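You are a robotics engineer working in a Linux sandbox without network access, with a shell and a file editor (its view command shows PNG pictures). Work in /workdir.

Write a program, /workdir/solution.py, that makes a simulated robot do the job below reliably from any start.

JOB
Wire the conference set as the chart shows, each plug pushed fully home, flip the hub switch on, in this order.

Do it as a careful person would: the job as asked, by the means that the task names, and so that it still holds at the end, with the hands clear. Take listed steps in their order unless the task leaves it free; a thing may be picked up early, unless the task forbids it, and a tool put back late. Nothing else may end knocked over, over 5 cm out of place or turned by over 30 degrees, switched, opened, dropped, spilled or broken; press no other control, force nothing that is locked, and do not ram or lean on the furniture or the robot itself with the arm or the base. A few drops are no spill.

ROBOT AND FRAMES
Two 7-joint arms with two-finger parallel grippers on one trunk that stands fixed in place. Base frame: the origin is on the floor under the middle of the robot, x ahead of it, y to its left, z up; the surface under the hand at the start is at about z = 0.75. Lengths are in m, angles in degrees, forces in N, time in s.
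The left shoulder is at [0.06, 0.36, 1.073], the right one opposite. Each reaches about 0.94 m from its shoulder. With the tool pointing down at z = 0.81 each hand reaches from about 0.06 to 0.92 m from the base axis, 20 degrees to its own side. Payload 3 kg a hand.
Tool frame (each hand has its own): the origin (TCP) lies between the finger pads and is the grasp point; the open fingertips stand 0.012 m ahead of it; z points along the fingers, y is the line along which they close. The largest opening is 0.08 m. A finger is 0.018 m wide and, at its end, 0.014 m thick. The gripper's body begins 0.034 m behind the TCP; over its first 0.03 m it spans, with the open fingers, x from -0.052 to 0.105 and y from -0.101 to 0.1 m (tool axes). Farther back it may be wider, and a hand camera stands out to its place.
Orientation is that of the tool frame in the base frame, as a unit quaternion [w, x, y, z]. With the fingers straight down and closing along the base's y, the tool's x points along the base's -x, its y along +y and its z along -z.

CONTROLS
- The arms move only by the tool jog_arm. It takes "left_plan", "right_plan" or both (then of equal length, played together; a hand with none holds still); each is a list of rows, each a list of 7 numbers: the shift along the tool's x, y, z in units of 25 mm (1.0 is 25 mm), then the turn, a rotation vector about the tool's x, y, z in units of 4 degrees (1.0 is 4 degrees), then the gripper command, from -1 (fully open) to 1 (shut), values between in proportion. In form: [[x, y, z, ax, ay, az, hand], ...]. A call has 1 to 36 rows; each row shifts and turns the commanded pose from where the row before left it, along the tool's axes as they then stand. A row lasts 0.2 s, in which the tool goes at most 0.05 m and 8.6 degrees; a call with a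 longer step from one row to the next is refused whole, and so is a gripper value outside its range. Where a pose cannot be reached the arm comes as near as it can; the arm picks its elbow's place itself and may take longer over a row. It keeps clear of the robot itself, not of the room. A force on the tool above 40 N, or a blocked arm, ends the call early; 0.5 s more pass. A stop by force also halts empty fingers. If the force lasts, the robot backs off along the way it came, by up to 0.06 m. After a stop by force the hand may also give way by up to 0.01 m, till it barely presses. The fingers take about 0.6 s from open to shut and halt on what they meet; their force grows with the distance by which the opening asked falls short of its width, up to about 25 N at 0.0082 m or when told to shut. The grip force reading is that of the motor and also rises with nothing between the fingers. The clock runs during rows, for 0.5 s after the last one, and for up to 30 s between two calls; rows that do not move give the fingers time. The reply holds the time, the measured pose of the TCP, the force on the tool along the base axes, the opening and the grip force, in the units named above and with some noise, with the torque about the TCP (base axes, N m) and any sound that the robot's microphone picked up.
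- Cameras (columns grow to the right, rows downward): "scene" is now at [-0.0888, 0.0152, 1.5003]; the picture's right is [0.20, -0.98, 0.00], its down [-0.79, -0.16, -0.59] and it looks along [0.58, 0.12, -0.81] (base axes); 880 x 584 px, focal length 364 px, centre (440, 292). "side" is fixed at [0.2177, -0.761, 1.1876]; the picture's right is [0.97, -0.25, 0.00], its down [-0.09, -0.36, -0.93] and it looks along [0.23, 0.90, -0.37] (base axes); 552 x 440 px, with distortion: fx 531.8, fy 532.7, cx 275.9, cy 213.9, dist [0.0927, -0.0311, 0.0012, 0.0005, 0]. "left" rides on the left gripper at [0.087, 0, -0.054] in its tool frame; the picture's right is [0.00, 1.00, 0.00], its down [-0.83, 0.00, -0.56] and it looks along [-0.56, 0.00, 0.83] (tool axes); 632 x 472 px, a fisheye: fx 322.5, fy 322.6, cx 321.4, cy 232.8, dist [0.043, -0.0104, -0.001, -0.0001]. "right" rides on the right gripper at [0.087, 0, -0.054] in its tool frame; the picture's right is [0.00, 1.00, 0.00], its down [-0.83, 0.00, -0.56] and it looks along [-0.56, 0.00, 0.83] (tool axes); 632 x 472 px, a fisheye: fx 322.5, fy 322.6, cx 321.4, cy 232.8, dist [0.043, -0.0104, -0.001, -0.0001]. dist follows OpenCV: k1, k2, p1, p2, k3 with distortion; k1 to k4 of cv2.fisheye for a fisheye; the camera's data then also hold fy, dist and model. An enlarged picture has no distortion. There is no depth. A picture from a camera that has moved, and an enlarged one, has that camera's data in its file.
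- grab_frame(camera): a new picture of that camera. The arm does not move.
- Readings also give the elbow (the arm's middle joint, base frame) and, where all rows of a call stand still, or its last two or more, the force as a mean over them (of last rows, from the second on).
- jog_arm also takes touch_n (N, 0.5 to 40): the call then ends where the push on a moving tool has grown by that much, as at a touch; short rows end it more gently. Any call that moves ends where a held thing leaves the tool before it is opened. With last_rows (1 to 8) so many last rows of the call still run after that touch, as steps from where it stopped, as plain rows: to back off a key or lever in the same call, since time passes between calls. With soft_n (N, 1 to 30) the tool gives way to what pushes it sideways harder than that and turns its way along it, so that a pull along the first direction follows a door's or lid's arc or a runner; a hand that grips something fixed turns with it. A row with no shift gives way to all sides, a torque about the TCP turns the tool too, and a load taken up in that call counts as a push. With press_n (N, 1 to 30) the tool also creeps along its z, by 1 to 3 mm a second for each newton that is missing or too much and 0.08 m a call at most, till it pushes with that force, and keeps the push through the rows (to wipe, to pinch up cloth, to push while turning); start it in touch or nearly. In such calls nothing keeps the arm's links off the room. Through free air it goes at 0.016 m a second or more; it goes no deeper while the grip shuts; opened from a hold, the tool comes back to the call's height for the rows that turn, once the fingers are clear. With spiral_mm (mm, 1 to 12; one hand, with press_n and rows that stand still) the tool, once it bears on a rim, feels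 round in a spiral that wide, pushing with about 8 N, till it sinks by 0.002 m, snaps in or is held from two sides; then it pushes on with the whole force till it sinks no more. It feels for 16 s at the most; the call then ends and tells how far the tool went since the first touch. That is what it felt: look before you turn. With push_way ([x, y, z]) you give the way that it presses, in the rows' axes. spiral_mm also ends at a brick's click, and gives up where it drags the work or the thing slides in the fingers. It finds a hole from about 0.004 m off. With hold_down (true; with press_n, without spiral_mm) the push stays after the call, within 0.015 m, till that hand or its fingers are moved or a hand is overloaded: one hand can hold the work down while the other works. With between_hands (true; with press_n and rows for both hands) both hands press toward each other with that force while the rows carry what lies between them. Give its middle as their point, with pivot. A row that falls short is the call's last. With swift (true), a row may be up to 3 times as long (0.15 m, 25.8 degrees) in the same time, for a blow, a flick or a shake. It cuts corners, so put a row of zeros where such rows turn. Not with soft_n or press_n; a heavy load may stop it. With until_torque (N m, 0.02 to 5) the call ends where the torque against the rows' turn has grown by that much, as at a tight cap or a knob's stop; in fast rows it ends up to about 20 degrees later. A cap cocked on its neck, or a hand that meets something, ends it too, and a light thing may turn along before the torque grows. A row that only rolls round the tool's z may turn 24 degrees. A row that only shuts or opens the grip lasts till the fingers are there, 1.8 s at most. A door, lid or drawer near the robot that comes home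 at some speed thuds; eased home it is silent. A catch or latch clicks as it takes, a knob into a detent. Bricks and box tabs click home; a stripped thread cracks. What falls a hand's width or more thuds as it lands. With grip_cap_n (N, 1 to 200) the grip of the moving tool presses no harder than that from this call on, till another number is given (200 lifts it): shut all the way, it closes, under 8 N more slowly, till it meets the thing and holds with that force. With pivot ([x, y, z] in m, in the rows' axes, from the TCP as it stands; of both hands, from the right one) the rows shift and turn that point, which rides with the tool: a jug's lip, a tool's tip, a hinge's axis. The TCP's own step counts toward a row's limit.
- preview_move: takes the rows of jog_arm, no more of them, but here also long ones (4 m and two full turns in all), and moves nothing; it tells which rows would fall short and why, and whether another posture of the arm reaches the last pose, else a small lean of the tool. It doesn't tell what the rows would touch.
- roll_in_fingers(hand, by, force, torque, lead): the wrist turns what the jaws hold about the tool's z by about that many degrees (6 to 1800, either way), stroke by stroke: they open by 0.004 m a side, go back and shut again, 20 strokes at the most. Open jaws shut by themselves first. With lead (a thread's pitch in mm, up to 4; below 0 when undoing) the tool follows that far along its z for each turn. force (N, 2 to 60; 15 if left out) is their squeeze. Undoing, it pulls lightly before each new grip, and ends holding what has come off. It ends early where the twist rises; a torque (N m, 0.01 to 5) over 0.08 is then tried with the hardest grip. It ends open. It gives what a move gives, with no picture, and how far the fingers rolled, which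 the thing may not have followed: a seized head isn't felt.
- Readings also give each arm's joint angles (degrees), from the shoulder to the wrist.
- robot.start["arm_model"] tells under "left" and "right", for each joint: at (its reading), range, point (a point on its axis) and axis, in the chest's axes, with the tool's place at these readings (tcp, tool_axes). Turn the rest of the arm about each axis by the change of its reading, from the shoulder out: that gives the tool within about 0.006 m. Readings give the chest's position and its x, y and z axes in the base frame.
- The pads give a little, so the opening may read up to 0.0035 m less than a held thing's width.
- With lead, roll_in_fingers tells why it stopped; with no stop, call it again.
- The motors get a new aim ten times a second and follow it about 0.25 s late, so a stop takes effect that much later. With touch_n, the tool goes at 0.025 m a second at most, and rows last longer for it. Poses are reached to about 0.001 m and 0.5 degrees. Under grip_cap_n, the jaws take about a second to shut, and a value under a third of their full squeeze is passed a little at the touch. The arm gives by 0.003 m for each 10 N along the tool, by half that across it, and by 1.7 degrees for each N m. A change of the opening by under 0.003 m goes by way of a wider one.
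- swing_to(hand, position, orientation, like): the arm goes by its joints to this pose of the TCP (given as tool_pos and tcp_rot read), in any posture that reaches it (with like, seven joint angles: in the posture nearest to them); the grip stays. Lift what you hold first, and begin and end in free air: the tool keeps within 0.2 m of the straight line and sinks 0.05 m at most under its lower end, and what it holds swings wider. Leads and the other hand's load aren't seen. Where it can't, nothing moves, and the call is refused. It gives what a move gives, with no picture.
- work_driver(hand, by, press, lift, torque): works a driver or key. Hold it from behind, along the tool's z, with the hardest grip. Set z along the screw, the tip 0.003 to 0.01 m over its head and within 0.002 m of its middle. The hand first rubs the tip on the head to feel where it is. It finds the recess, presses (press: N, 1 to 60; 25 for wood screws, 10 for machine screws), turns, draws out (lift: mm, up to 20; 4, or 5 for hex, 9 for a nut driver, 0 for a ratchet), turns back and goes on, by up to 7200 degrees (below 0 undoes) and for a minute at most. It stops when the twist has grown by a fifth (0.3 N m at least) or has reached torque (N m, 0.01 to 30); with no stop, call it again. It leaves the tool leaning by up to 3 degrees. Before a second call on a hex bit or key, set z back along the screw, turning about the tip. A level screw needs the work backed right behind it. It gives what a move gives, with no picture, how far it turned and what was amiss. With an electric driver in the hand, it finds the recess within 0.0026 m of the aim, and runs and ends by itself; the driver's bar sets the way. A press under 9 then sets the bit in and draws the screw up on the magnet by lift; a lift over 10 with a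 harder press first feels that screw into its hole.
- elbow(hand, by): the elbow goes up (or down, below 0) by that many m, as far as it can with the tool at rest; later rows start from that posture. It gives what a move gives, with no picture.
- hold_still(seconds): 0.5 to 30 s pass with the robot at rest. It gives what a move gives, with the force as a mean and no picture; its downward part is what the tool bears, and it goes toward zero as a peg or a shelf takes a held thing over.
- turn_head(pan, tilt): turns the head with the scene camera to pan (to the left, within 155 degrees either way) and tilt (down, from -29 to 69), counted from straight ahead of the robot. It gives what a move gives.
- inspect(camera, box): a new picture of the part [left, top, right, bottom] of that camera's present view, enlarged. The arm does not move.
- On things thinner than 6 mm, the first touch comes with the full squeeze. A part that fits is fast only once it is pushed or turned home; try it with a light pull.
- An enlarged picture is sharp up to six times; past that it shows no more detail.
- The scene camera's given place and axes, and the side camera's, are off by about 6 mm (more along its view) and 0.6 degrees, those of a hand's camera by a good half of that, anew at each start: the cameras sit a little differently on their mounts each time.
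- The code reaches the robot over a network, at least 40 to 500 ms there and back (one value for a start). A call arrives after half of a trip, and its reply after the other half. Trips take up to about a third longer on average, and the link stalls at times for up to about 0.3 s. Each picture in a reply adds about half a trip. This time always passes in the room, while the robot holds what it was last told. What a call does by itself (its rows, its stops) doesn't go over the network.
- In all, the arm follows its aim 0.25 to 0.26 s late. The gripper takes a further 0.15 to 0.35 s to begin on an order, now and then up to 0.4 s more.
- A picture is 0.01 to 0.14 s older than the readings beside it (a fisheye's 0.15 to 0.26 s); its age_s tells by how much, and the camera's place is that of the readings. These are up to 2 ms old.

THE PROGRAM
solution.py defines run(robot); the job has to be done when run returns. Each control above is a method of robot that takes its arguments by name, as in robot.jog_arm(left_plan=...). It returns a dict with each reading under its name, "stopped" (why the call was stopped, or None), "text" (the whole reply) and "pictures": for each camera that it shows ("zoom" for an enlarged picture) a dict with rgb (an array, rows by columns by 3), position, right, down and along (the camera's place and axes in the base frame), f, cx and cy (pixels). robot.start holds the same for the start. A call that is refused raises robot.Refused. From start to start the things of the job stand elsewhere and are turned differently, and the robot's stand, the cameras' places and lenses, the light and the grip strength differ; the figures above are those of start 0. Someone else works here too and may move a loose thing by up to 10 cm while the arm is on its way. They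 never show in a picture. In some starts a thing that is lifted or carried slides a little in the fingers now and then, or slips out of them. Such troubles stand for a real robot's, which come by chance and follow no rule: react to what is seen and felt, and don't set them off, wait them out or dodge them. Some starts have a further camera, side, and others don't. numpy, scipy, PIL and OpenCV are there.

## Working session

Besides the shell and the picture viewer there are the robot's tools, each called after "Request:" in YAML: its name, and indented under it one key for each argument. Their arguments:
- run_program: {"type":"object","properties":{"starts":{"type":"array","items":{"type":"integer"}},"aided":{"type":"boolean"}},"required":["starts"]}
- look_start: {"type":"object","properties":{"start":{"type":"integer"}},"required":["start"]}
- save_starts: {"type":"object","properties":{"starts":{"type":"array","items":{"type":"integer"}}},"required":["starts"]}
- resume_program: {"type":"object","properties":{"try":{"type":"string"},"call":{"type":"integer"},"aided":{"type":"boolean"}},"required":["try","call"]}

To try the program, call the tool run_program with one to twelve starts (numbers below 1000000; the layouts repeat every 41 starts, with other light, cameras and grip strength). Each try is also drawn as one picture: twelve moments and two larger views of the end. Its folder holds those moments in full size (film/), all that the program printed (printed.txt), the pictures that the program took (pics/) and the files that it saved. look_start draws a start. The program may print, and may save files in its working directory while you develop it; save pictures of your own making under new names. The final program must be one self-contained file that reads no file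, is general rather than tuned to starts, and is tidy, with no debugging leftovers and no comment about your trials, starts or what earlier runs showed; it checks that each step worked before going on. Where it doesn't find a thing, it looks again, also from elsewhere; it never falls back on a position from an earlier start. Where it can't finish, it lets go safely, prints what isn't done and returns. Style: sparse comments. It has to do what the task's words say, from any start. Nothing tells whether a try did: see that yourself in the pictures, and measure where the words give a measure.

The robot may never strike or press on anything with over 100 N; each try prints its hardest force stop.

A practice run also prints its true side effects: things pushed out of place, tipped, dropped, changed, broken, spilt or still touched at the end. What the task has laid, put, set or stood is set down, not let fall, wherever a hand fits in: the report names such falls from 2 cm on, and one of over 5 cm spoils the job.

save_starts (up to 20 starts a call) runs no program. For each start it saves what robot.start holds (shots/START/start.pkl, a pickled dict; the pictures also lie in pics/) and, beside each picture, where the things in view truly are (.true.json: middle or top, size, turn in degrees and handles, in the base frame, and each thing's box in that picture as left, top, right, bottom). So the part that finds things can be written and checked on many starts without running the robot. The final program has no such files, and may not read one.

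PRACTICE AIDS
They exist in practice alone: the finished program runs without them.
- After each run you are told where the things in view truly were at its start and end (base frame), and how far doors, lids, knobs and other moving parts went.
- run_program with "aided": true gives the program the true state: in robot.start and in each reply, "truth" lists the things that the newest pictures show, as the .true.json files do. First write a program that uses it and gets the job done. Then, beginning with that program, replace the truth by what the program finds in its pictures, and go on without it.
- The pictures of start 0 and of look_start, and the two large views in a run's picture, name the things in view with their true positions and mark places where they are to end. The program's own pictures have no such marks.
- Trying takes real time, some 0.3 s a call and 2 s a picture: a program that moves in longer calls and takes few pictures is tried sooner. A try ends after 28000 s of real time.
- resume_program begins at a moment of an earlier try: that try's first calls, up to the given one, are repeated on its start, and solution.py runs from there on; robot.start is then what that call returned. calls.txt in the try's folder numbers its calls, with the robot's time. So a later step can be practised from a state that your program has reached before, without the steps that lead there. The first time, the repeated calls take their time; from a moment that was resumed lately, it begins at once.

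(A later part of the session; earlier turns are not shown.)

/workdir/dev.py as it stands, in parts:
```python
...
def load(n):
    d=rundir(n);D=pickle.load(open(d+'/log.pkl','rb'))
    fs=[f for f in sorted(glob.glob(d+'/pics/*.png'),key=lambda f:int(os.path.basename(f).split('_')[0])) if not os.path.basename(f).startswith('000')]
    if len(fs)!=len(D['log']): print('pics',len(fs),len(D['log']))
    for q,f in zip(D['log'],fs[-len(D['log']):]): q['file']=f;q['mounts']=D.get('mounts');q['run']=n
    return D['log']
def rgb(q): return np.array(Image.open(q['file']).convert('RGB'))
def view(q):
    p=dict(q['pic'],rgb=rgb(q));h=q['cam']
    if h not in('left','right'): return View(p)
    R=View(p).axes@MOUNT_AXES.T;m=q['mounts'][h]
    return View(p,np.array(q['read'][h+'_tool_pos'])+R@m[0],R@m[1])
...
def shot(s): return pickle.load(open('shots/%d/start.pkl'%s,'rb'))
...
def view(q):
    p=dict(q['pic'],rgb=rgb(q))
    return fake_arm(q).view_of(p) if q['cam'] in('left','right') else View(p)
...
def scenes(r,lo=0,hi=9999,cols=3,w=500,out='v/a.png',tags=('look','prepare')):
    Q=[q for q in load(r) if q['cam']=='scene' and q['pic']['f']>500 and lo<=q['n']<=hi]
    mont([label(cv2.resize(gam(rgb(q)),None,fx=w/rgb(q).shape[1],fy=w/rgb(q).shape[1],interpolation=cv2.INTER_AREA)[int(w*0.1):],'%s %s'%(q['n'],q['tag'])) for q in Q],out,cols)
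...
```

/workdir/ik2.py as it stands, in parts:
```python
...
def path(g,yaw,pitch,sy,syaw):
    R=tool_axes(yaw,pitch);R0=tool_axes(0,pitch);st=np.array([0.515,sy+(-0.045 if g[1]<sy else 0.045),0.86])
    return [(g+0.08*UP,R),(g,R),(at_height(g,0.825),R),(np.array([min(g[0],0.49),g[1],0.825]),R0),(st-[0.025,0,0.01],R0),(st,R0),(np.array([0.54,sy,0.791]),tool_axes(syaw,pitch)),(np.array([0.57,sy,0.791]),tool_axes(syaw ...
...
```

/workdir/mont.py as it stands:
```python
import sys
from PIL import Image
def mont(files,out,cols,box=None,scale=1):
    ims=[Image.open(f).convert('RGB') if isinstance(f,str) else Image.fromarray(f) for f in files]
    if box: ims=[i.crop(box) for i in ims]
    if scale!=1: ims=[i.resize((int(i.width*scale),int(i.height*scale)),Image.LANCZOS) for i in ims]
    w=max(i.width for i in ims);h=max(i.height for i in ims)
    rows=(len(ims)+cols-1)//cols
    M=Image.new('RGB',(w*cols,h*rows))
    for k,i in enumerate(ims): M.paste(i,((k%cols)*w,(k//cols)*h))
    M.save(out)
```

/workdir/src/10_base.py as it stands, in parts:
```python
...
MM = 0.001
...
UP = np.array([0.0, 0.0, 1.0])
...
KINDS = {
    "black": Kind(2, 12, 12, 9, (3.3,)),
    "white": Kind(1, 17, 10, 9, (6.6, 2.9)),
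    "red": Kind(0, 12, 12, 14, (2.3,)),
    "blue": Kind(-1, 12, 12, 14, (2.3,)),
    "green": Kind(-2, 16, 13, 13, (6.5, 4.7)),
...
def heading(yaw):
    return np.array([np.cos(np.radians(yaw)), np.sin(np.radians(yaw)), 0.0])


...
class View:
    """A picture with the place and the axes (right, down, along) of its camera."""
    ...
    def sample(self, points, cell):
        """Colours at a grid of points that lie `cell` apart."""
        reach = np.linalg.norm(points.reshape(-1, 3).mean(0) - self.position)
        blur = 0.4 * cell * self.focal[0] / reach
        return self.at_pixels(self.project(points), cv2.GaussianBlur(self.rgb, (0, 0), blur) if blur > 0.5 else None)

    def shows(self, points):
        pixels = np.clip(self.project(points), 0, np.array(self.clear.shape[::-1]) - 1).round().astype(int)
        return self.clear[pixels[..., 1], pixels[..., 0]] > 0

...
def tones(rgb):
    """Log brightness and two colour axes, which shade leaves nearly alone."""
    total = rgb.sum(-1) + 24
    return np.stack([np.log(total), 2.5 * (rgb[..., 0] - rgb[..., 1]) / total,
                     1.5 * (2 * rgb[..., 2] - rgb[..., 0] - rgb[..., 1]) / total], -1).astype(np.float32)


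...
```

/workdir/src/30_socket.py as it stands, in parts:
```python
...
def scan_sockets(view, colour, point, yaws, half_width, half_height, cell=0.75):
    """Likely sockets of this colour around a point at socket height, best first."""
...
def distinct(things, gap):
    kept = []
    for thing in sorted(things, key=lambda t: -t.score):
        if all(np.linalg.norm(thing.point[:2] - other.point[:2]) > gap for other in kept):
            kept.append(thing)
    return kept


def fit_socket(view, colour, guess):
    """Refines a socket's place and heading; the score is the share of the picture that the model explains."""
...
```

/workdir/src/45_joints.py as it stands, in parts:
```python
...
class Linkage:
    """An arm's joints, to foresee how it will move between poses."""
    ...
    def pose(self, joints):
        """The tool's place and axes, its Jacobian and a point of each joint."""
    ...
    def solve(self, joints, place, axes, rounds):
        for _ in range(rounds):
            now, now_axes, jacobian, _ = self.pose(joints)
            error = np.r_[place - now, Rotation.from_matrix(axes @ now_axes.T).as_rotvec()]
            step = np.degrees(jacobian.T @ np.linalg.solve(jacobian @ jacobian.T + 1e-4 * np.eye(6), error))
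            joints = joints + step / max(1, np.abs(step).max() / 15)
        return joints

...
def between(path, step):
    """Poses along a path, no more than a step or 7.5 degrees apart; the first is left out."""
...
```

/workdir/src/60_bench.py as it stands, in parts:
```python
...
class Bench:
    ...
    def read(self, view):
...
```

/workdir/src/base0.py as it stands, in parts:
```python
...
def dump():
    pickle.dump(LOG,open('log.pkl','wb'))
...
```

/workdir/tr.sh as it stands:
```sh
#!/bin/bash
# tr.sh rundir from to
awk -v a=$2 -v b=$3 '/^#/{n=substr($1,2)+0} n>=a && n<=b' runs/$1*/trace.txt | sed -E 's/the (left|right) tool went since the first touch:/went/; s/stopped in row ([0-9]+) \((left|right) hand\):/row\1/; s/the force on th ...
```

```bash
cd /workdir && python - <<'E'
exec(open('dev.py').read())
scenes(25,0,330,cols=3,w=560)
E
./tr.sh 025 44 135
```

```text
#44 72.4 r let_go [571.8 18.5 788.4] F [0.3, 0.0, -0.3] w 0.0192 
#45 73.9 r let_go [540.5 17.7 849. ] F [0.8, -1.0, -0.7] w 0.0192 
#46 75.2 r wire_end [511. 17.5 980.4] F [0.2, -0.2, -0.3] w 0.0192 [ 37 12 3 116 -1 51 38] e-266 
#47 78.1 r rest [ 450.7 -330. 1220.3] F [0.0, -0.7, -0.2] w 0.0192 [ 1 -30 2 127 1 84 3] e-359 
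 > bench 48 plugged 2 empty 8 [2, 2, 0, 2, 2]
 > best_grip black device Grip(l [504. 254.] yaw -0 p8 roll 0 style (False, 8, 0) hold [-22. 0. 7.3])
#49 82.0 l hover [503.5 253.8 980.1] F [-0.7, -0.7, -0.1] w 0.0191 [ 11 -11 2 148 -3 35 16] e353 [ 12 -11 2 148 -3 35 16]
#50 83.6 l hover [504.5 250.7 844.9] F [-0.9, -0.1, 0.6] w 0.0219 [ 11 10 2 150 -10 13 22] e333 
 > fit_plug black S([512.6 254.7] -2.0 0.82)
 > best_grip black device Grip(l [505. 255.] yaw -2 p8 roll 0 style (False, 8, 0) hold [-22. 0. 7.3])
#52 85.8 l set_fingers [505.4 255.2 780.4] F [0.2, -0.2, 0.9] w 0.0219 
#53 88.1 l set_fingers [505.7 254.6 764.6] F [-0.5, 0.3, -0.1] w 0.0219 
#54 89.4 l pick_up [505.7 254.6 764.6] F [0.3, 0.3, 0.2] w 0.011 
#55 91.2 l pick_up [492.2 254.1 827.3] F [-0.3, 0.4, -0.5] w 0.011 
 > pick_up black device Grip(l [506. 255.] yaw -2 p8 roll 0 style (False, 8, 0) hold [-22. 0. 8.6])
#56 94.7 l sight_socket [528.6 -11.6 868.3] F [0.5, -0.3, -0.5] w 0.011 [ 34 23 5 122 -14 30 49] e244 
 > find_socket black S([590.1 -56.9] 1.5 0.94)
#58 97.2 l push_in [555.6 -58.5 790.1] F [-0.2, -0.4, -1.0] w 0.011 
#59 100.2 l push_in [569.6 -57.8 790.2] F [-0.9, -0.3, -0.2] w 0.011 touch
#60 101.9 l push_in [569.7 -58.2 789.4] F [-0.6, 1.1, -0.2] w 0.011 touch
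#61 103.6 l pin_is_in [569.5 -57.9 792. ] F [-0.6, 0.4, -0.3] w 0.011 touch
#62 104.5 l pin_is_in [569.5 -59.2 790.6] F [-5.1, 0.7, 1.0] w 0.011 
 > pin_is_in True
 > push_in True
#63 106.5 l push_by_boot [569.5 -59.3 790.6] F [-0.1, -1.2, -0.3] w 0.018 
#64 107.8 l push_by_boot [550.2 -59. 783.4] F [-0.6, -0.6, -0.2] w 0.018 
#65 109.2 l push_by_boot [549.9 -59.1 783.2] F [1.0, 0.5, 0.2] w 0.0 
 > push_by_boot None
#66 110.5 l let_go [549.9 -59.1 783.2] F [0.2, 0.1, 0.4] w 0.0191 
#67 112.0 l let_go [519.9 -57.4 843.6] F [0.3, 0.2, -0.6] w 0.0191 
#68 113.3 l wire_end [490.5 -56.6 977.4] F [0.0, 0.1, -0.1] w 0.0191 [ 39 12 6 119 -10 44 54] e259 
#69 115.6 l rest [ 450. 369.1 1219.8] F [0.1, 0.8, 1.1] w 0.0191 [ 0 -30 -1 127 0 84 -1] e360 
 > bench 70 plugged 3 empty 8 [1, 2, 0, 2, 2]
 > boot_grip black device Grip(r [550. -60.] yaw 2 p0 roll 0 style None hold None)
#71 120.4 r hover [533.4 -60.2 979.9] F [-0.1, -0.1, 0.5] w 0.0192 [ 31 8 1 122 0 49 31] e-293 [ 29 10 2 119 0 50 30]
#72 121.9 r hover [533.4 -59.8 863.1] F [-0.1, 0.3, 0.2] w 0.0192 [ 31 20 2 125 -1 34 32] e-259 
#73 123.0 r press_home [533.4 -59.8 863.3] F [0.3, -0.6, 0.4] w 0.0192 
 > fit_seated_plug black (Sighting(point=array([ 0.5803, -0.0576, 0.7821]), yaw=np.float64(-0.4930538806900131), score=np.fl
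#75 125.8 r press_home [550. -59.8 806. ] F [0.0, 0.2, -0.5] w 0.0192 
#76 127.5 r press_home [549.9 -60.3 785.3] F [1.1, 0.4, 0.1] w 0.0192 
#77 128.8 r press_home [550. -60.4 785.2] F [-0.4, 0.5, -0.5] w 0.0 
#78 129.9 r let_go [550. -60.4 785.2] F [-0.1, 0.2, -0.6] w 0.0191 
#79 131.4 r let_go [520.8 -60.8 844.9] F [0.3, 0.1, -1.1] w 0.0191 
 > press_home black device False
#80 132.7 r rise [519.9 -59.5 982.5] F [0.9, -0.1, -1.0] w 0.0191 
#81 134.7 r rest [ 449.6 -332.7 1219.4] F [0.1, -1.0, 0.5] w 0.0191 [ 1 -30 2 127 1 83 3] e-358 
 > bench 82 plugged 2 empty 8 [2, 2, 0, 2, 2]
 > best_grip black hub Grip(r [506. 303.] yaw 63 p25 roll 0 style (False, 25, 0) hold [-30. 0. 8.5])
#83 139.6 l make_room [ 600. 368.1 1369.7] F [-0.7, 0.3, -0.5] w 0.0191 
#84 142.5 r hover [505.1 303.4 979.5] F [-0.3, 0.6, 0.1] w 0.0191 [ 64 40 -10 83 16 34 -17] e-131 [ 64 40 -10 83 16 34 -17]
#85 144.0 r hover [505.9 301.5 841.6] F [-0.1, -0.7, -0.2] w 0.0219 [ 61 52 -6 82 18 22 -20] e-102 
 > fit_plug black S([515.5 317.4] 62.5 0.74)
 > best_grip black hub Grip(r [507. 304.] yaw 63 p25 roll -8 style (False, 25, 0) hold [-30. 0. 10.6])
#87 146.2 r set_fingers [506.9 303.4 782.6] F [0.2, 0.3, 0.7] w 0.0219 
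#88 148.5 r set_fingers [505.9 304. 768.2] F [0.6, 0.4, 1.0] w 0.0221 
#89 149.8 r pick_up [505.8 304. 768.7] F [-0.2, -0.2, 1.6] w 0.0109 
#90 153.3 r pick_up [489.9 304.1 824. ] F [-0.3, 0.8, 0.9] w 0.0109 
 > pick_up black hub Grip(r [506. 304.] yaw 63 p25 roll -8 style (False, 25, 0) hold [-30. 0. 11.8])
#91 156.0 r sight_socket [521.8 141.5 883.3] F [0.2, 0.3, 0.0] w 0.0109 [ 95 44 -48 109 22 26 41] e-94 
 > find_socket black S([587.6 94.1] 2.4 1.00)
#93 158.7 r push_in [545.7 91.7 792.2] F [-0.3, 0.2, 0.3] w 0.0109 
#94 159.6 r push_in [544.2 92.8 794.5] F [0.1, -0.1, 0.7] w 0.0109 
#95 162.6 r push_in [559.8 94.7 794.3] F [3.4, 3.4, -1.6] w 0.0108 heard: snap touch
 > push_in True
#96 164.1 r let_go [559.9 94.6 794.3] F [-0.8, -0.7, 0.6] w 0.0187 
#97 165.6 r let_go [528.8 91.6 854.1] F [0.5, -0.8, -0.9] w 0.0187 
#98 166.9 r wire_end [497.7 92.1 978.7] F [0.0, 0.3, 0.3] w 0.0187 [109 28 -63 121 12 28 41] e-163 
#99 169.5 l rest [ 449.7 370.3 1219.5] F [0.6, -0.9, 0.5] w 0.0191 [ 0 -30 -1 127 -1 84 -1] e361 
#100 173.5 r rest [ 450.4 -330.6 1220. ] F [-0.6, -1.4, -0.8] w 0.0187 [ 1 -30 2 127 1 84 3] e-360 
 > bench 101 plugged 3 empty 8 [1, 2, 0, 2, 2]
 > best_grip black device Grip(l [549. -50.] yaw -40 p25 roll 8 style (False, 25, 0) hold [-30. 0. 10.6])
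#102 178.0 r make_room [ 499.9 -479.9 1370. ] F [0.7, 0.9, 0.2] w 0.0187 
#103 180.4 l hover [549.4 -50.4 980. ] F [-0.2, -1.0, -0.4] w 0.0191 [ 42 14 -2 124 -21 19 16] e261 [ 42 13 -3 124 -21 18 16]
#104 181.9 l hover [547.7 -52.8 850.3] F [0.2, -0.4, 1.1] w 0.0219 [ 48 30 -11 122 -30 3 28] e200 
 > fit_plug black S([562.5 -59. ] -40.5 0.79)
 > best_grip black device Grip(l [549. -50.] yaw -40 p25 roll 8 style (False, 25, 0) hold [-30. 0. 10.6])
#106 184.2 l set_fingers [548.4 -50.2 783.7] F [0.8, 0.4, -0.5] w 0.0219 
#107 186.5 l set_fingers [549.7 -50. 768.7] F [0.5, -0.5, 0.7] w 0.0219 
#108 187.8 l pick_up [549.7 -49.9 768.8] F [0.0, 1.1, 0.2] w 0.011 
#109 190.6 l pick_up [489.7 -49.1 824.3] F [0.8, -0.4, 0.5] w 0.011 
 > pick_up black device Grip(l [550. -50.] yaw -40 p25 roll 8 style (False, 25, 0) hold [-30. 0. 12.])
#110 193.7 l sight_socket [ 526.9 -249.8 884. ] F [1.0, 0.0, -0.2] w 0.011 [ 73 48 -23 84 -7 38 64] e95 
 > find_socket black None
#112 196.2 l sight_socket [ 529.9 -340.9 882.8] F [0.5, 0.4, -0.7] w 0.011 [ 68 69 -20 43 -4 58 65] e70 
 > find_socket black S([ 589.9 -296.4] -0.9 0.88)
#114 198.9 l push_in [ 546.6 -295.1 794. ] F [0.3, -0.8, -1.1] w 0.011 
#115 202.3 l push_in [ 562.9 -297. 793.2] F [-2.0, -0.1, 0.0] w 0.011 touch
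#116 203.9 l push_in [ 563. -296.4 793.9] F [-0.1, -0.1, 0.2] w 0.011 touch
#117 205.9 l pin_is_in [ 562.8 -295.6 797.2] F [-0.9, -0.3, 0.1] w 0.011 touch
#118 207.0 l pin_is_in [ 562.8 -296.1 794.7] F [-0.7, -0.5, 1.1] w 0.011 
 > pin_is_in True
 > push_in True
#119 208.4 l push_by_boot [ 562.8 -296.1 793.5] F [-0.5, -0.8, 0.2] w 0.018 
#120 209.5 l push_by_boot [ 547.6 -294.9 783.8] F [-0.1, 0.1, -0.5] w 0.018 
#121 210.6 l push_by_boot [ 547.5 -295. 784. ] F [0.2, 0.0, 0.1] w 0.0 
 > push_by_boot None
#122 211.7 l let_go [ 547.5 -295. 784. ] F [-0.1, -0.4, -0.4] w 0.0189 
#123 213.2 l let_go [ 517.5 -294.3 843.7] F [-0.2, 0.0, 0.1] w 0.0189 
#124 214.5 l wire_end [ 486.7 -295.5 978.4] F [-0.3, 0.3, -0.3] w 0.0189 [ 76 44 -21 75 -9 51 66] e103 
#125 217.7 l rest [ 450.3 370.8 1220.1] F [0.0, 0.3, 0.0] w 0.0189 [ 0 -30 -1 127 0 84 -1] e359 
#126 219.8 r rest [ 449.8 -329.9 1220.2] F [0.8, 0.0, -0.2] w 0.0187 [ 1 -30 2 127 1 84 3] e-356 
 > bench 127 plugged 4 empty 8 [0, 2, 0, 2, 2]
 > boot_grip black device Grip(r [ 547. -296.] yaw -1 p20 roll 0 style None hold None)
#128 224.0 r hover [ 531.1 -295.5 979.5] F [0.0, 0.3, -0.4] w 0.0187 [ 16 -10 -10 152 -14 19 21] e-369 [ 16 -8 -9 150 -12 19 18]
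#129 225.6 r hover [ 531.2 -295.2 862.3] F [-0.9, 0.1, -0.1] w 0.0187 [ 18 10 -15 152 -32 -2 36] e-340 
#130 226.7 r press_home [ 531.6 -295.2 862.7] F [-0.2, -1.1, -0.4] w 0.0187 
 > fit_seated_plug black (Sighting(point=array([ 0.5826, -0.2978, 0.7821]), yaw=np.float64(0.057914928425049084), score=np.f
#132 229.4 r press_home [ 546.1 -296.3 807. ] F [0.4, 0.0, 0.2] w 0.0187 
#133 230.3 r press_home [ 547.3 -296.3 806.8] F [0.7, 0.5, -0.4] w 0.0187 
#134 232.0 r press_home [ 548.7 -295.9 785.8] F [0.6, -0.5, -0.1] w 0.0187 
#135 233.1 r press_home [ 548.6 -295.9 785.8] F [-0.2, 0.0, -0.2] w 0.0 
```

View /workdir/v/a.png

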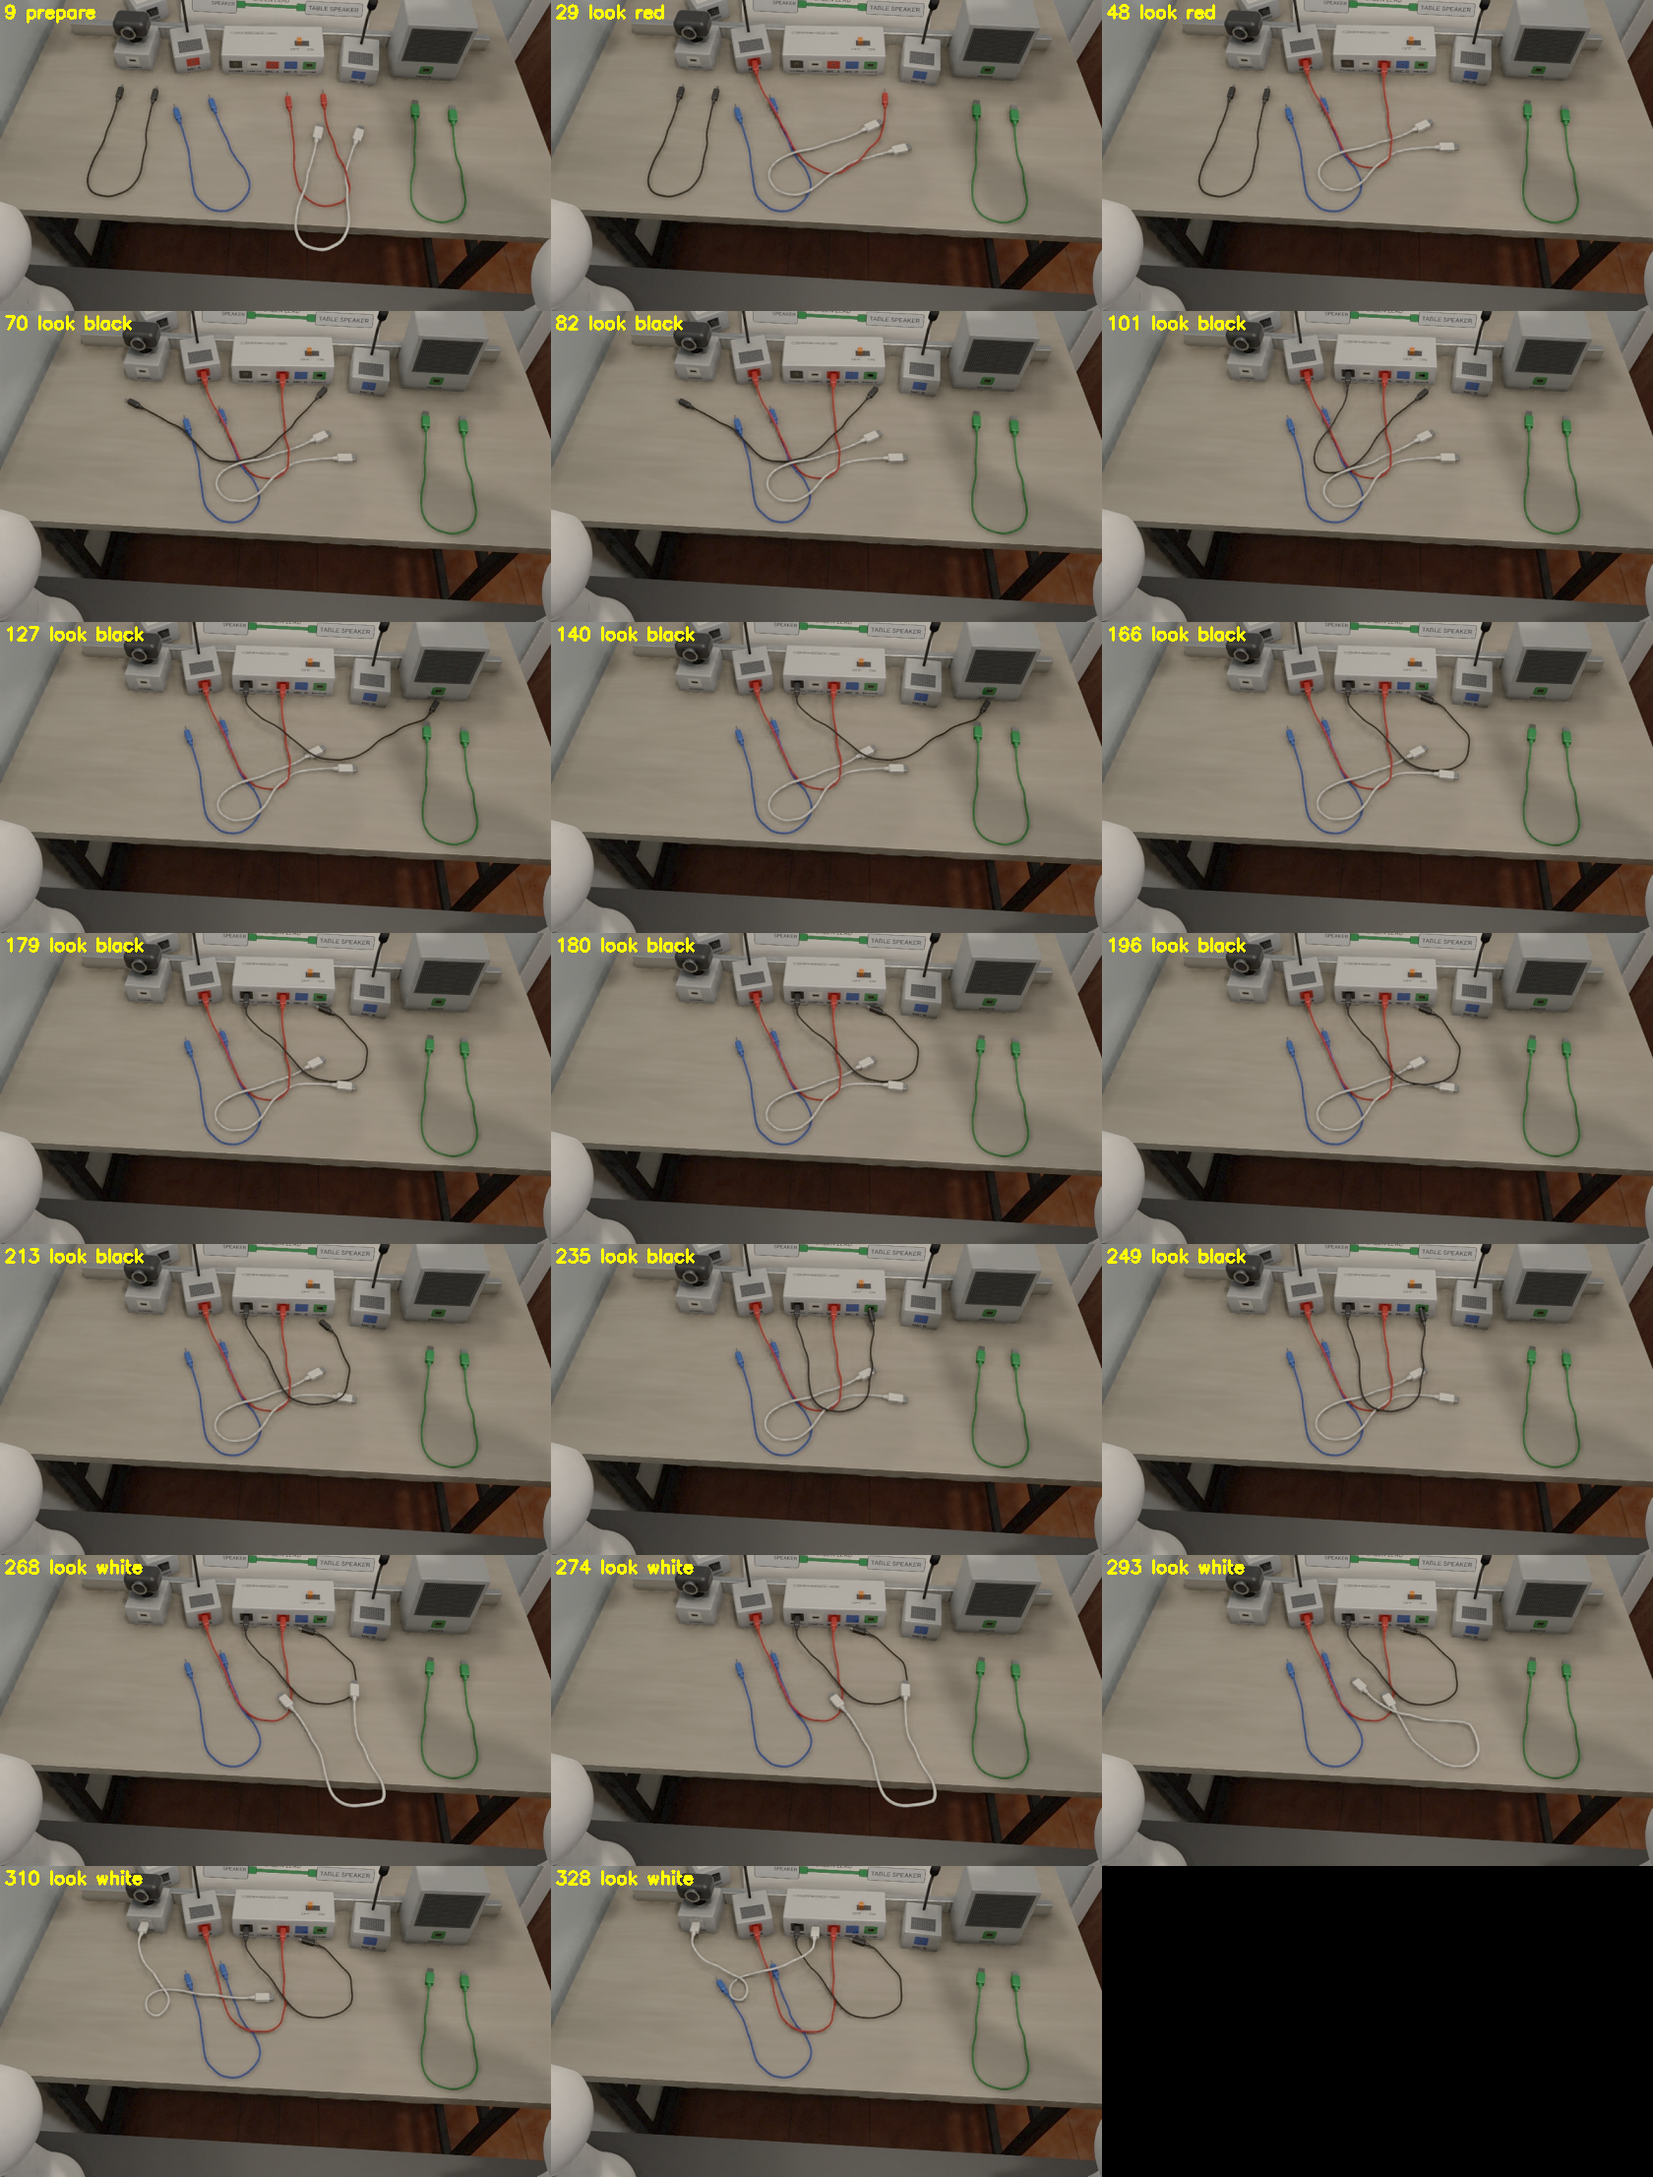

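```bash
cd /workdir; ./tr.sh 025 293 312; grep -h "^#307\|^#308" runs/025*/trace.txt | cut -c1-500; cat reg.py | head -40
```

```text
#294 547.9 l hover [424.5 49.1 980.5] F [-0.1, -0.2, -0.1] w 0.0268 [145 27 -98 140 3 44 87] e216 [145 25 -99 140 -1 44 89]
#295 549.4 l hover [423.6 48.4 844.3] F [-0.2, -0.2, 0.7] w 0.0268 [114 33 -62 142 9 26 89] e146 
 > fit_plug white S([435.8 61.4] 43.0 0.66)
 > best_grip white device Grip(l [424. 50.] yaw 43 p25 roll 0 style (False, 25, 0) hold [-30. 0. 9.5])
#297 552.0 l set_fingers [423.6 49.6 780.2] F [-0.5, -0.5, -0.9] w 0.0268 
#298 554.4 l set_fingers [423.6 50.2 766. ] F [-0.2, 1.1, 0.1] w 0.0268 
#299 555.7 l pick_up [424.6 50.6 766.1] F [-0.6, -0.5, 0.0] w 0.0161 
#300 558.4 l pick_up [425.2 50. 825.1] F [-0.5, -1.0, -1.1] w 0.0161 
 > pick_up white device Grip(l [425. 51.] yaw 43 p25 roll 0 style (False, 25, 0) hold [-30. 0. 11.1])
#301 561.7 l sight_socket [515.2 264.4 885.4] F [-0.6, 0.1, 0.0] w 0.0161 [ 69 9 -60 157 -23 -7 35] e301 
 > find_socket white S([582. 309.1] -1.8 0.99)
#303 564.4 l push_in [538.4 311.1 793.4] F [0.8, -0.9, 0.8] w 0.0161 
#304 568.2 l push_in [561.5 308.9 793. ] F [-2.0, -0.3, -1.1] w 0.0161 heard: snap touch
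 > push_in True
#305 569.5 l let_go [562.2 310. 794. ] F [0.4, -0.6, 0.3] w 0.0241 
#306 571.0 l let_go [530. 309. 852.7] F [0.8, -0.3, -0.3] w 0.0241 
#307 573.4 l wire_end [501.2 309.6 962.9] F [0.5, -0.3, -0.5] w 0.0241 [ 39 -16 -41 159 -47 11 39] e419 the left forearm leant on something, up to 68 N HP 32 N row3 the arm was blocked (forearm on som
#308 575.3 l rise [501.2 309.6 975.7] F [-0.3, -0.1, 0.2] w 0.0241 the left forearm leant on something, up to 18 N HP 32 N row1 the arm was blocked (forearm on something outside)
#309 577.9 l rest [ 450.4 370. 1219.7] F [-1.0, -0.8, 0.1] w 0.0241 [ 0 -30 -1 127 0 84 -1] e360 HP 32 N
 > bench 310 plugged 5 empty 7 [0, 1, 0, 2, 2]
 > best_grip white hub Grip(l [435. 55.] yaw -83 p0 roll 0 style (False, 0, 0) hold [-18. 0. 7.3])
#311 581.8 l hover [434.3 55.3 979.8] F [-0.1, 1.4, -0.1] w 0.0241 [ 36 -4 3 138 0 46 -44] e317 [ 39 -4 0 138 0 46 -44] HP 32 N
#312 583.3 l hover [433.6 55.4 845.7] F [0.3, 1.3, -1.2] w 0.0268 [ 36 13 3 141 -1 26 -43] e267 HP 32 N
 > fit_plug white S([434.9 53.7] -84.5 0.72)
 > best_grip white hub Grip(l [435. 58.] yaw -84 p0 roll 0 style (False, 0, 0) hold [-18. 0. 7.3])
#307 573.4 l wire_end [501.2 309.6 962.9] F [0.5, -0.3, -0.5] w 0.0241 [ 39 -16 -41 159 -47  11  39] e419  the left forearm leant on something, up to 68 N hardest press of base, trunk or arm so far: 32 N stopped in row 3 (left hand): the arm was blocked (forearm on something outside); the commanded pose is now the measured one
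#308 575.3 l rise [501.2 309.6 975.7] F [-0.3, -0.1, 0.2] w 0.0241   the left forearm leant on something, up to 18 N hardest press of base, trunk or arm so far: 32 N stopped in row 1 (left hand): the arm was blocked (forearm on something outside); the commanded pose is now the measured one
# regression of head plug detection and hand fit against truth
exec(open('dev.py').read())
def head_reg(runs):
    miss=false=flip=n=0;bad=[];lens={c:[] for c in KINDS}
    for r in runs:
        d=glob.glob('runs/%s*'%r)[0]
        for q in load(d):
            if q['cam']!='scene' or q['pic']['f']<500 or not q['truth'] or not q['tag'].startswith(('look','prepare')): continue
            b=bench_at(r,q['n'])
            for c in KINDS:
                T=[p for p in true_plugs(q['truth'],c) if p.point[2]<0.775]
                if T:
                    l=trace_lead(b,c);lens[c].append(0 if l is None else len(l)*5)
                for p in T:
                    n+=1;m=[s for s in b.loose[c] if np.linalg.norm(s.point-p.point)<0.02]
                    if not m: miss+=1;bad.append((r[-3:],q['n'],c,'miss'))
                    elif abs(wrap(m[0].yaw-p.yaw))>40: flip+=1;bad.append((r[-3:],q['n'],c,'flip'))
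                for s in b.loose[c]:
                    if not any(np.linalg.norm(s.point-p.point)<0.02 for p in T): false+=1;bad.append((r[-3:],q['n'],c,'false',round(s.score,2)))
    print('n',n,'miss',miss,'false',false,'flip',flip,bad[:30]);print({c:(min(v),int(np.median(v)),max(v)) for c,v in lens.items() if v})
if __name__=='__main__': head_reg(sys.argv[1:])
```

```bash
cd /workdir && cat t2.py | head -30; python - <<'E'
exec(open('dev.py').read())
D=pickle.load(open('runs/025_start54/log.pkl','rb'))
S=shot(13);L=Linkage(S['arm_model']['left'],S['chest position'])
M={m[0]:m[3] for m in D['moves']}
L.chest=np.array(M[294]['chest position']);print(L.chest,S['chest position'])
j=np.array(M[294]['left_joint angles']);prev=None
for n in range(294,309):
    if n not in M: continue
    r=M[n];p=np.array(r['left_tool_pos']);a=Rotation.from_quat(np.roll(r['left_tcp_rot'],-1)).as_matrix()
    if prev:
        for pl,ax in between([prev,(p,a)],0.03): j=L.solve(j,pl,ax,2)
    prev=(p,a);J=np.array(r['left_joint angles'])
    print(n,J.round(),j.round(),(L.pose(J)[3][3:6,1]*1000).round(),(L.pose(j)[3][3:6,1]*1000).round(),r['left_elbow'])
E
```

```text
exec(open('dev.py').read())
S=shot(2)
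class FR: start=S
def mkbench(mid=0.013,x=0.59):
    b=Bench(None);b.hub=Sighting(np.array([x,mid,0.782]),0,1)
    for c,y in dict(black=.39,white=.29,red=.18,blue=-.17,green=-.31).items(): b.devices[c]=Sighting(np.array([x,mid+y,0.782]),0,1)
    return b
arms=[Arm(FR,'left'),Arm(FR,'right')]
if __name__=='__main__':
  for c,end,pts in (('green','device',product((0.40,0.44,0.5),(-0.35,-0.25,-0.15))),('white','device',product((0.40,0.52),(-0.2,-0.05,0.1))),('green','hub',product((0.40,0.52),(-0.3,))),('blue','device',product((0.40,0.52),(0.3,0.1)))):
    for x,y in pts:
        o=[];t=time.time()
        for yaw in (-35,-10,10,35):
            b=mkbench();g=best_grip(b,arms,c,Sighting(np.array([x,y,0.756]),yaw,1),end,Counter())
            o.append('None' if g is None else '%s p%d t%d %s %.2f %s'%(g.arm.side[0],g.pitch,g.style[3],'S' if g.socket else 'tow' if g.hold is None else 'relay',g.arm.linkage.ease(g.posture,route(b,g),0.53),g.posture[[0,2,4,5]].round().astype(int)))
        print(c,end,x,y,*o,'%.1fs'%(time.time()-t),sep=' | ')
[0.0001 0.0001 1.0729] [-0.0001, 0.0001, 1.073]
294 [145.  27. -98. 140.   3.  44.  87.] [145.  27. -98. 140.   3.  44.  87.] [216.  51.  51.] [216.  51.  51.] [-0.0026, 0.2169, 1.3607]
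295 [114.  33. -62. 142.   9.  26.  89.] [113.  33. -62. 141.   8.  26.  90.] [144.  52.  52.] [145.  52.  52.] [0.0448, 0.1461, 1.3161]
297 [102.  40. -49. 139.  14.  18.  89.] [102.  40. -49. 139.  13.  18.  90.] [108.  52.  52.] [109.  53.  53.] [0.0669, 0.1081, 1.2827]
298 [100.  42. -46. 139.  15.  17.  89.] [100.  41. -46. 139.  14.  17.  90.] [102.  53.  53.] [103.  54.  54.] [0.0762, 0.0986, 1.2742]
299 [100.  42. -46. 139.  15.  17.  88.] [100.  41. -46. 139.  14.  17.  89.] [101.  54.  54.] [103.  54.  54.] [0.0738, 0.1007, 1.2736]
300 [ 97.  27. -50. 151.  -6.  -4.  59.] [ 97.  27. -50. 151.  -6.  -4.  59.] [164. 125. 125.] [164. 125. 125.] [0.1016, 0.1653, 1.3303]
301 [ 69.   9. -60. 157. -23.  -7.  35.] [ 69.   9. -60. 157. -23.  -7.  35.] [302. 314. 314.] [301. 314. 314.] [0.1601, 0.3017, 1.3792]
303 [ 32.  30. -32. 149. -34. -24.  40.] [ 30.  29. -30. 149. -30. -23.  36.] [281. 372. 372.] [287. 367. 367.] [0.264, 0.28, 1.3142]
304 [ 27.  30. -28. 144. -37. -20.  41.] [ 26.  29. -26. 145. -33. -20.  38.] [293. 372. 372.] [297. 368. 368.] [0.2719, 0.2939, 1.3098]
305 [ 28.  30. -28. 144. -36. -21.  41.] [ 26.  29. -26. 145. -33. -20.  38.] [291. 373. 373.] [296. 369. 369.] [0.2764, 0.2909, 1.3124]
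306 [ 34.  15. -35. 154. -36. -14.  38.] [ 33.  15. -33. 154. -33. -14.  35.] [316. 368. 368.] [317. 364. 364.] [0.2081, 0.3188, 1.3592]
307 [ 39. -16. -41. 159. -47.  11.  39.] [ 50. -18. -53. 158. -57.  14.  46.] [417. 372. 372.] [443. 379. 379.] [0.0755, 0.4195, 1.3945]
308 [ 35. -18. -35. 159. -42.  13.  35.] [ 50. -22. -52. 157. -56.  18.  45.] [417. 367. 367.] [456. 378. 378.] [0.0617, 0.4192, 1.3936]
```

```bash
cd /workdir && cat > t11.py <<'E'
exec(open('dev.py').read())
def plate_tone(view,colour,s):
    a,b=np.meshgrid(np.arange(-17,17.01,0.5),np.arange(-11,9.01,0.5))
    grid=s.point+(a[...,None]*heading(s.yaw+90)+b[...,None]*UP)*MM
    im=view.sample(grid,0.5*MM);sh=view.shows(grid)
    pl=np.median(im[(np.abs(a)>8)&(np.abs(a)<12)&sh],axis=0);bd=np.median(im[(np.abs(a)>15)&sh],axis=0)
    return tones(100*pl/(bd+1))-[np.log(324),0,0]
from multiprocessing import Pool
OFF=dict(black=.39,white=.29,red=.18,blue=-.17,green=-.31)
def job(a):
    r,q=a;v=View(dict(q['pic'],rgb=rgb(q)));sw=[t for t in q['truth'] if t['name']=='hub switch'][0];hy=sw['centre'][1]+0.054
    out=[]
    for c in KINDS:
        rough=[s for x in (0.585,0.5) for s in scan_sockets(v,c,np.array([x,hy,0.782]),[0],0.56,0.07,cell=1.0)]
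        for s in distinct(rough,0.02)[:4]:
            if s.score<0.6: continue
            f=fit_socket(v,c,s)
            if f.score<0.75: continue
            dy=f.point[1]-hy;ok=(abs(dy-KINDS[c].slot*0.038)<0.019 or abs(dy-OFF[c])<0.045) and abs(f.point[0]-0.585)<0.035
            out.append((r,q['n'],c,ok,s.score,f.score,*plate_tone(v,c,f),dy,f.point[0]))
    return out
Q=[]
for d in sorted(glob.glob('runs/0*')):
    if not os.path.exists(d+'/log.pkl') or int(d[5:8])<9: continue
    try: L=[q for q in load(d) if q['cam']=='scene' and q['pic']['f']>500 and q['pic']['f']<1200 and q['truth'] and any(t['name']=='hub switch' for t in q['truth'])]
    except Exception as e: continue
    Q+=[(d[5:],q) for q in L[::4]]
print(len(Q),os.cpu_count())
with Pool(os.cpu_count()) as p: R=sum(p.map(job,Q),[])
pickle.dump(R,open('v/R.pkl','wb'))
for c in KINDS:
    G=np.array([r[4:9] for r in R if r[2]==c and r[3]]);print(c,len(G),'min',G.min(0).round(2),'p5',np.percentile(G,5,axis=0).round(2),'max',G.max(0).round(2))
    B=[r for r in R if r[2]==c and not r[3]];print('  false',len(B))
    for r in sorted(B,key=lambda r:-r[4]-r[5])[:6]: print('    ',r[:2],np.round(r[4:],2))
E
time python t11.py
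```

```text
57 2
black 90 min [ 0.74  0.86 -1.9  -0.03 -0.27] p5 [ 0.74  0.87 -1.87 -0.02 -0.25] max [ 0.98  0.98 -1.27  0.13 -0.02]
  false 90
     ('022_start53', 92) [ 0.96  0.98 -1.53  0.09 -0.17  0.39  0.55]
     ('016_start44', 3) [ 0.9   0.88 -1.78  0.04 -0.1   0.1   0.6 ]
     ('016_start44', 29) [ 0.89  0.87 -1.7   0.03 -0.09  0.1   0.6 ]
     ('014_start7', 9) [ 0.76  0.97 -0.93 -0.77 -0.36 -0.07  0.58]
     ('013_start7', 9) [ 0.76  0.97 -0.94 -0.75 -0.36 -0.07  0.58]
     ('014_start7', 81) [ 0.75  0.96 -0.93 -0.76 -0.37 -0.07  0.58]
white 73 min [ 0.91  0.94  0.11 -0.   -0.05] p5 [ 0.91  0.95  0.12  0.   -0.05] max [ 0.96  0.98  0.26  0.03 -0.01]
  false 2
     ('016_start44', 29) [ 0.95  0.95  0.16  0.01 -0.04  0.06  0.6 ]
     ('016_start44', 3) [ 0.94  0.94  0.16  0.02 -0.03  0.06  0.6 ]
red 53 min [ 0.84  0.75 -0.96  1.05 -0.93] p5 [ 0.86  0.93 -0.89  1.13 -0.92] max [ 0.96  0.98 -0.66  1.48 -0.72]
  false 0
blue 104 min [ 0.86  0.89 -0.76 -0.29  0.86] p5 [ 0.87  0.9  -0.76 -0.28  0.9 ] max [ 0.93  0.97 -0.55 -0.17  1.16]
  false 0
green 86 min [ 0.61  0.78 -1.3  -1.06 -0.53] p5 [ 0.87  0.94 -1.04 -0.97 -0.52] max [ 0.93  0.98 -0.83 -0.67 -0.31]
  false 0
real	0m41.591s
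user	1m18.467s
sys	0m2.547s
```

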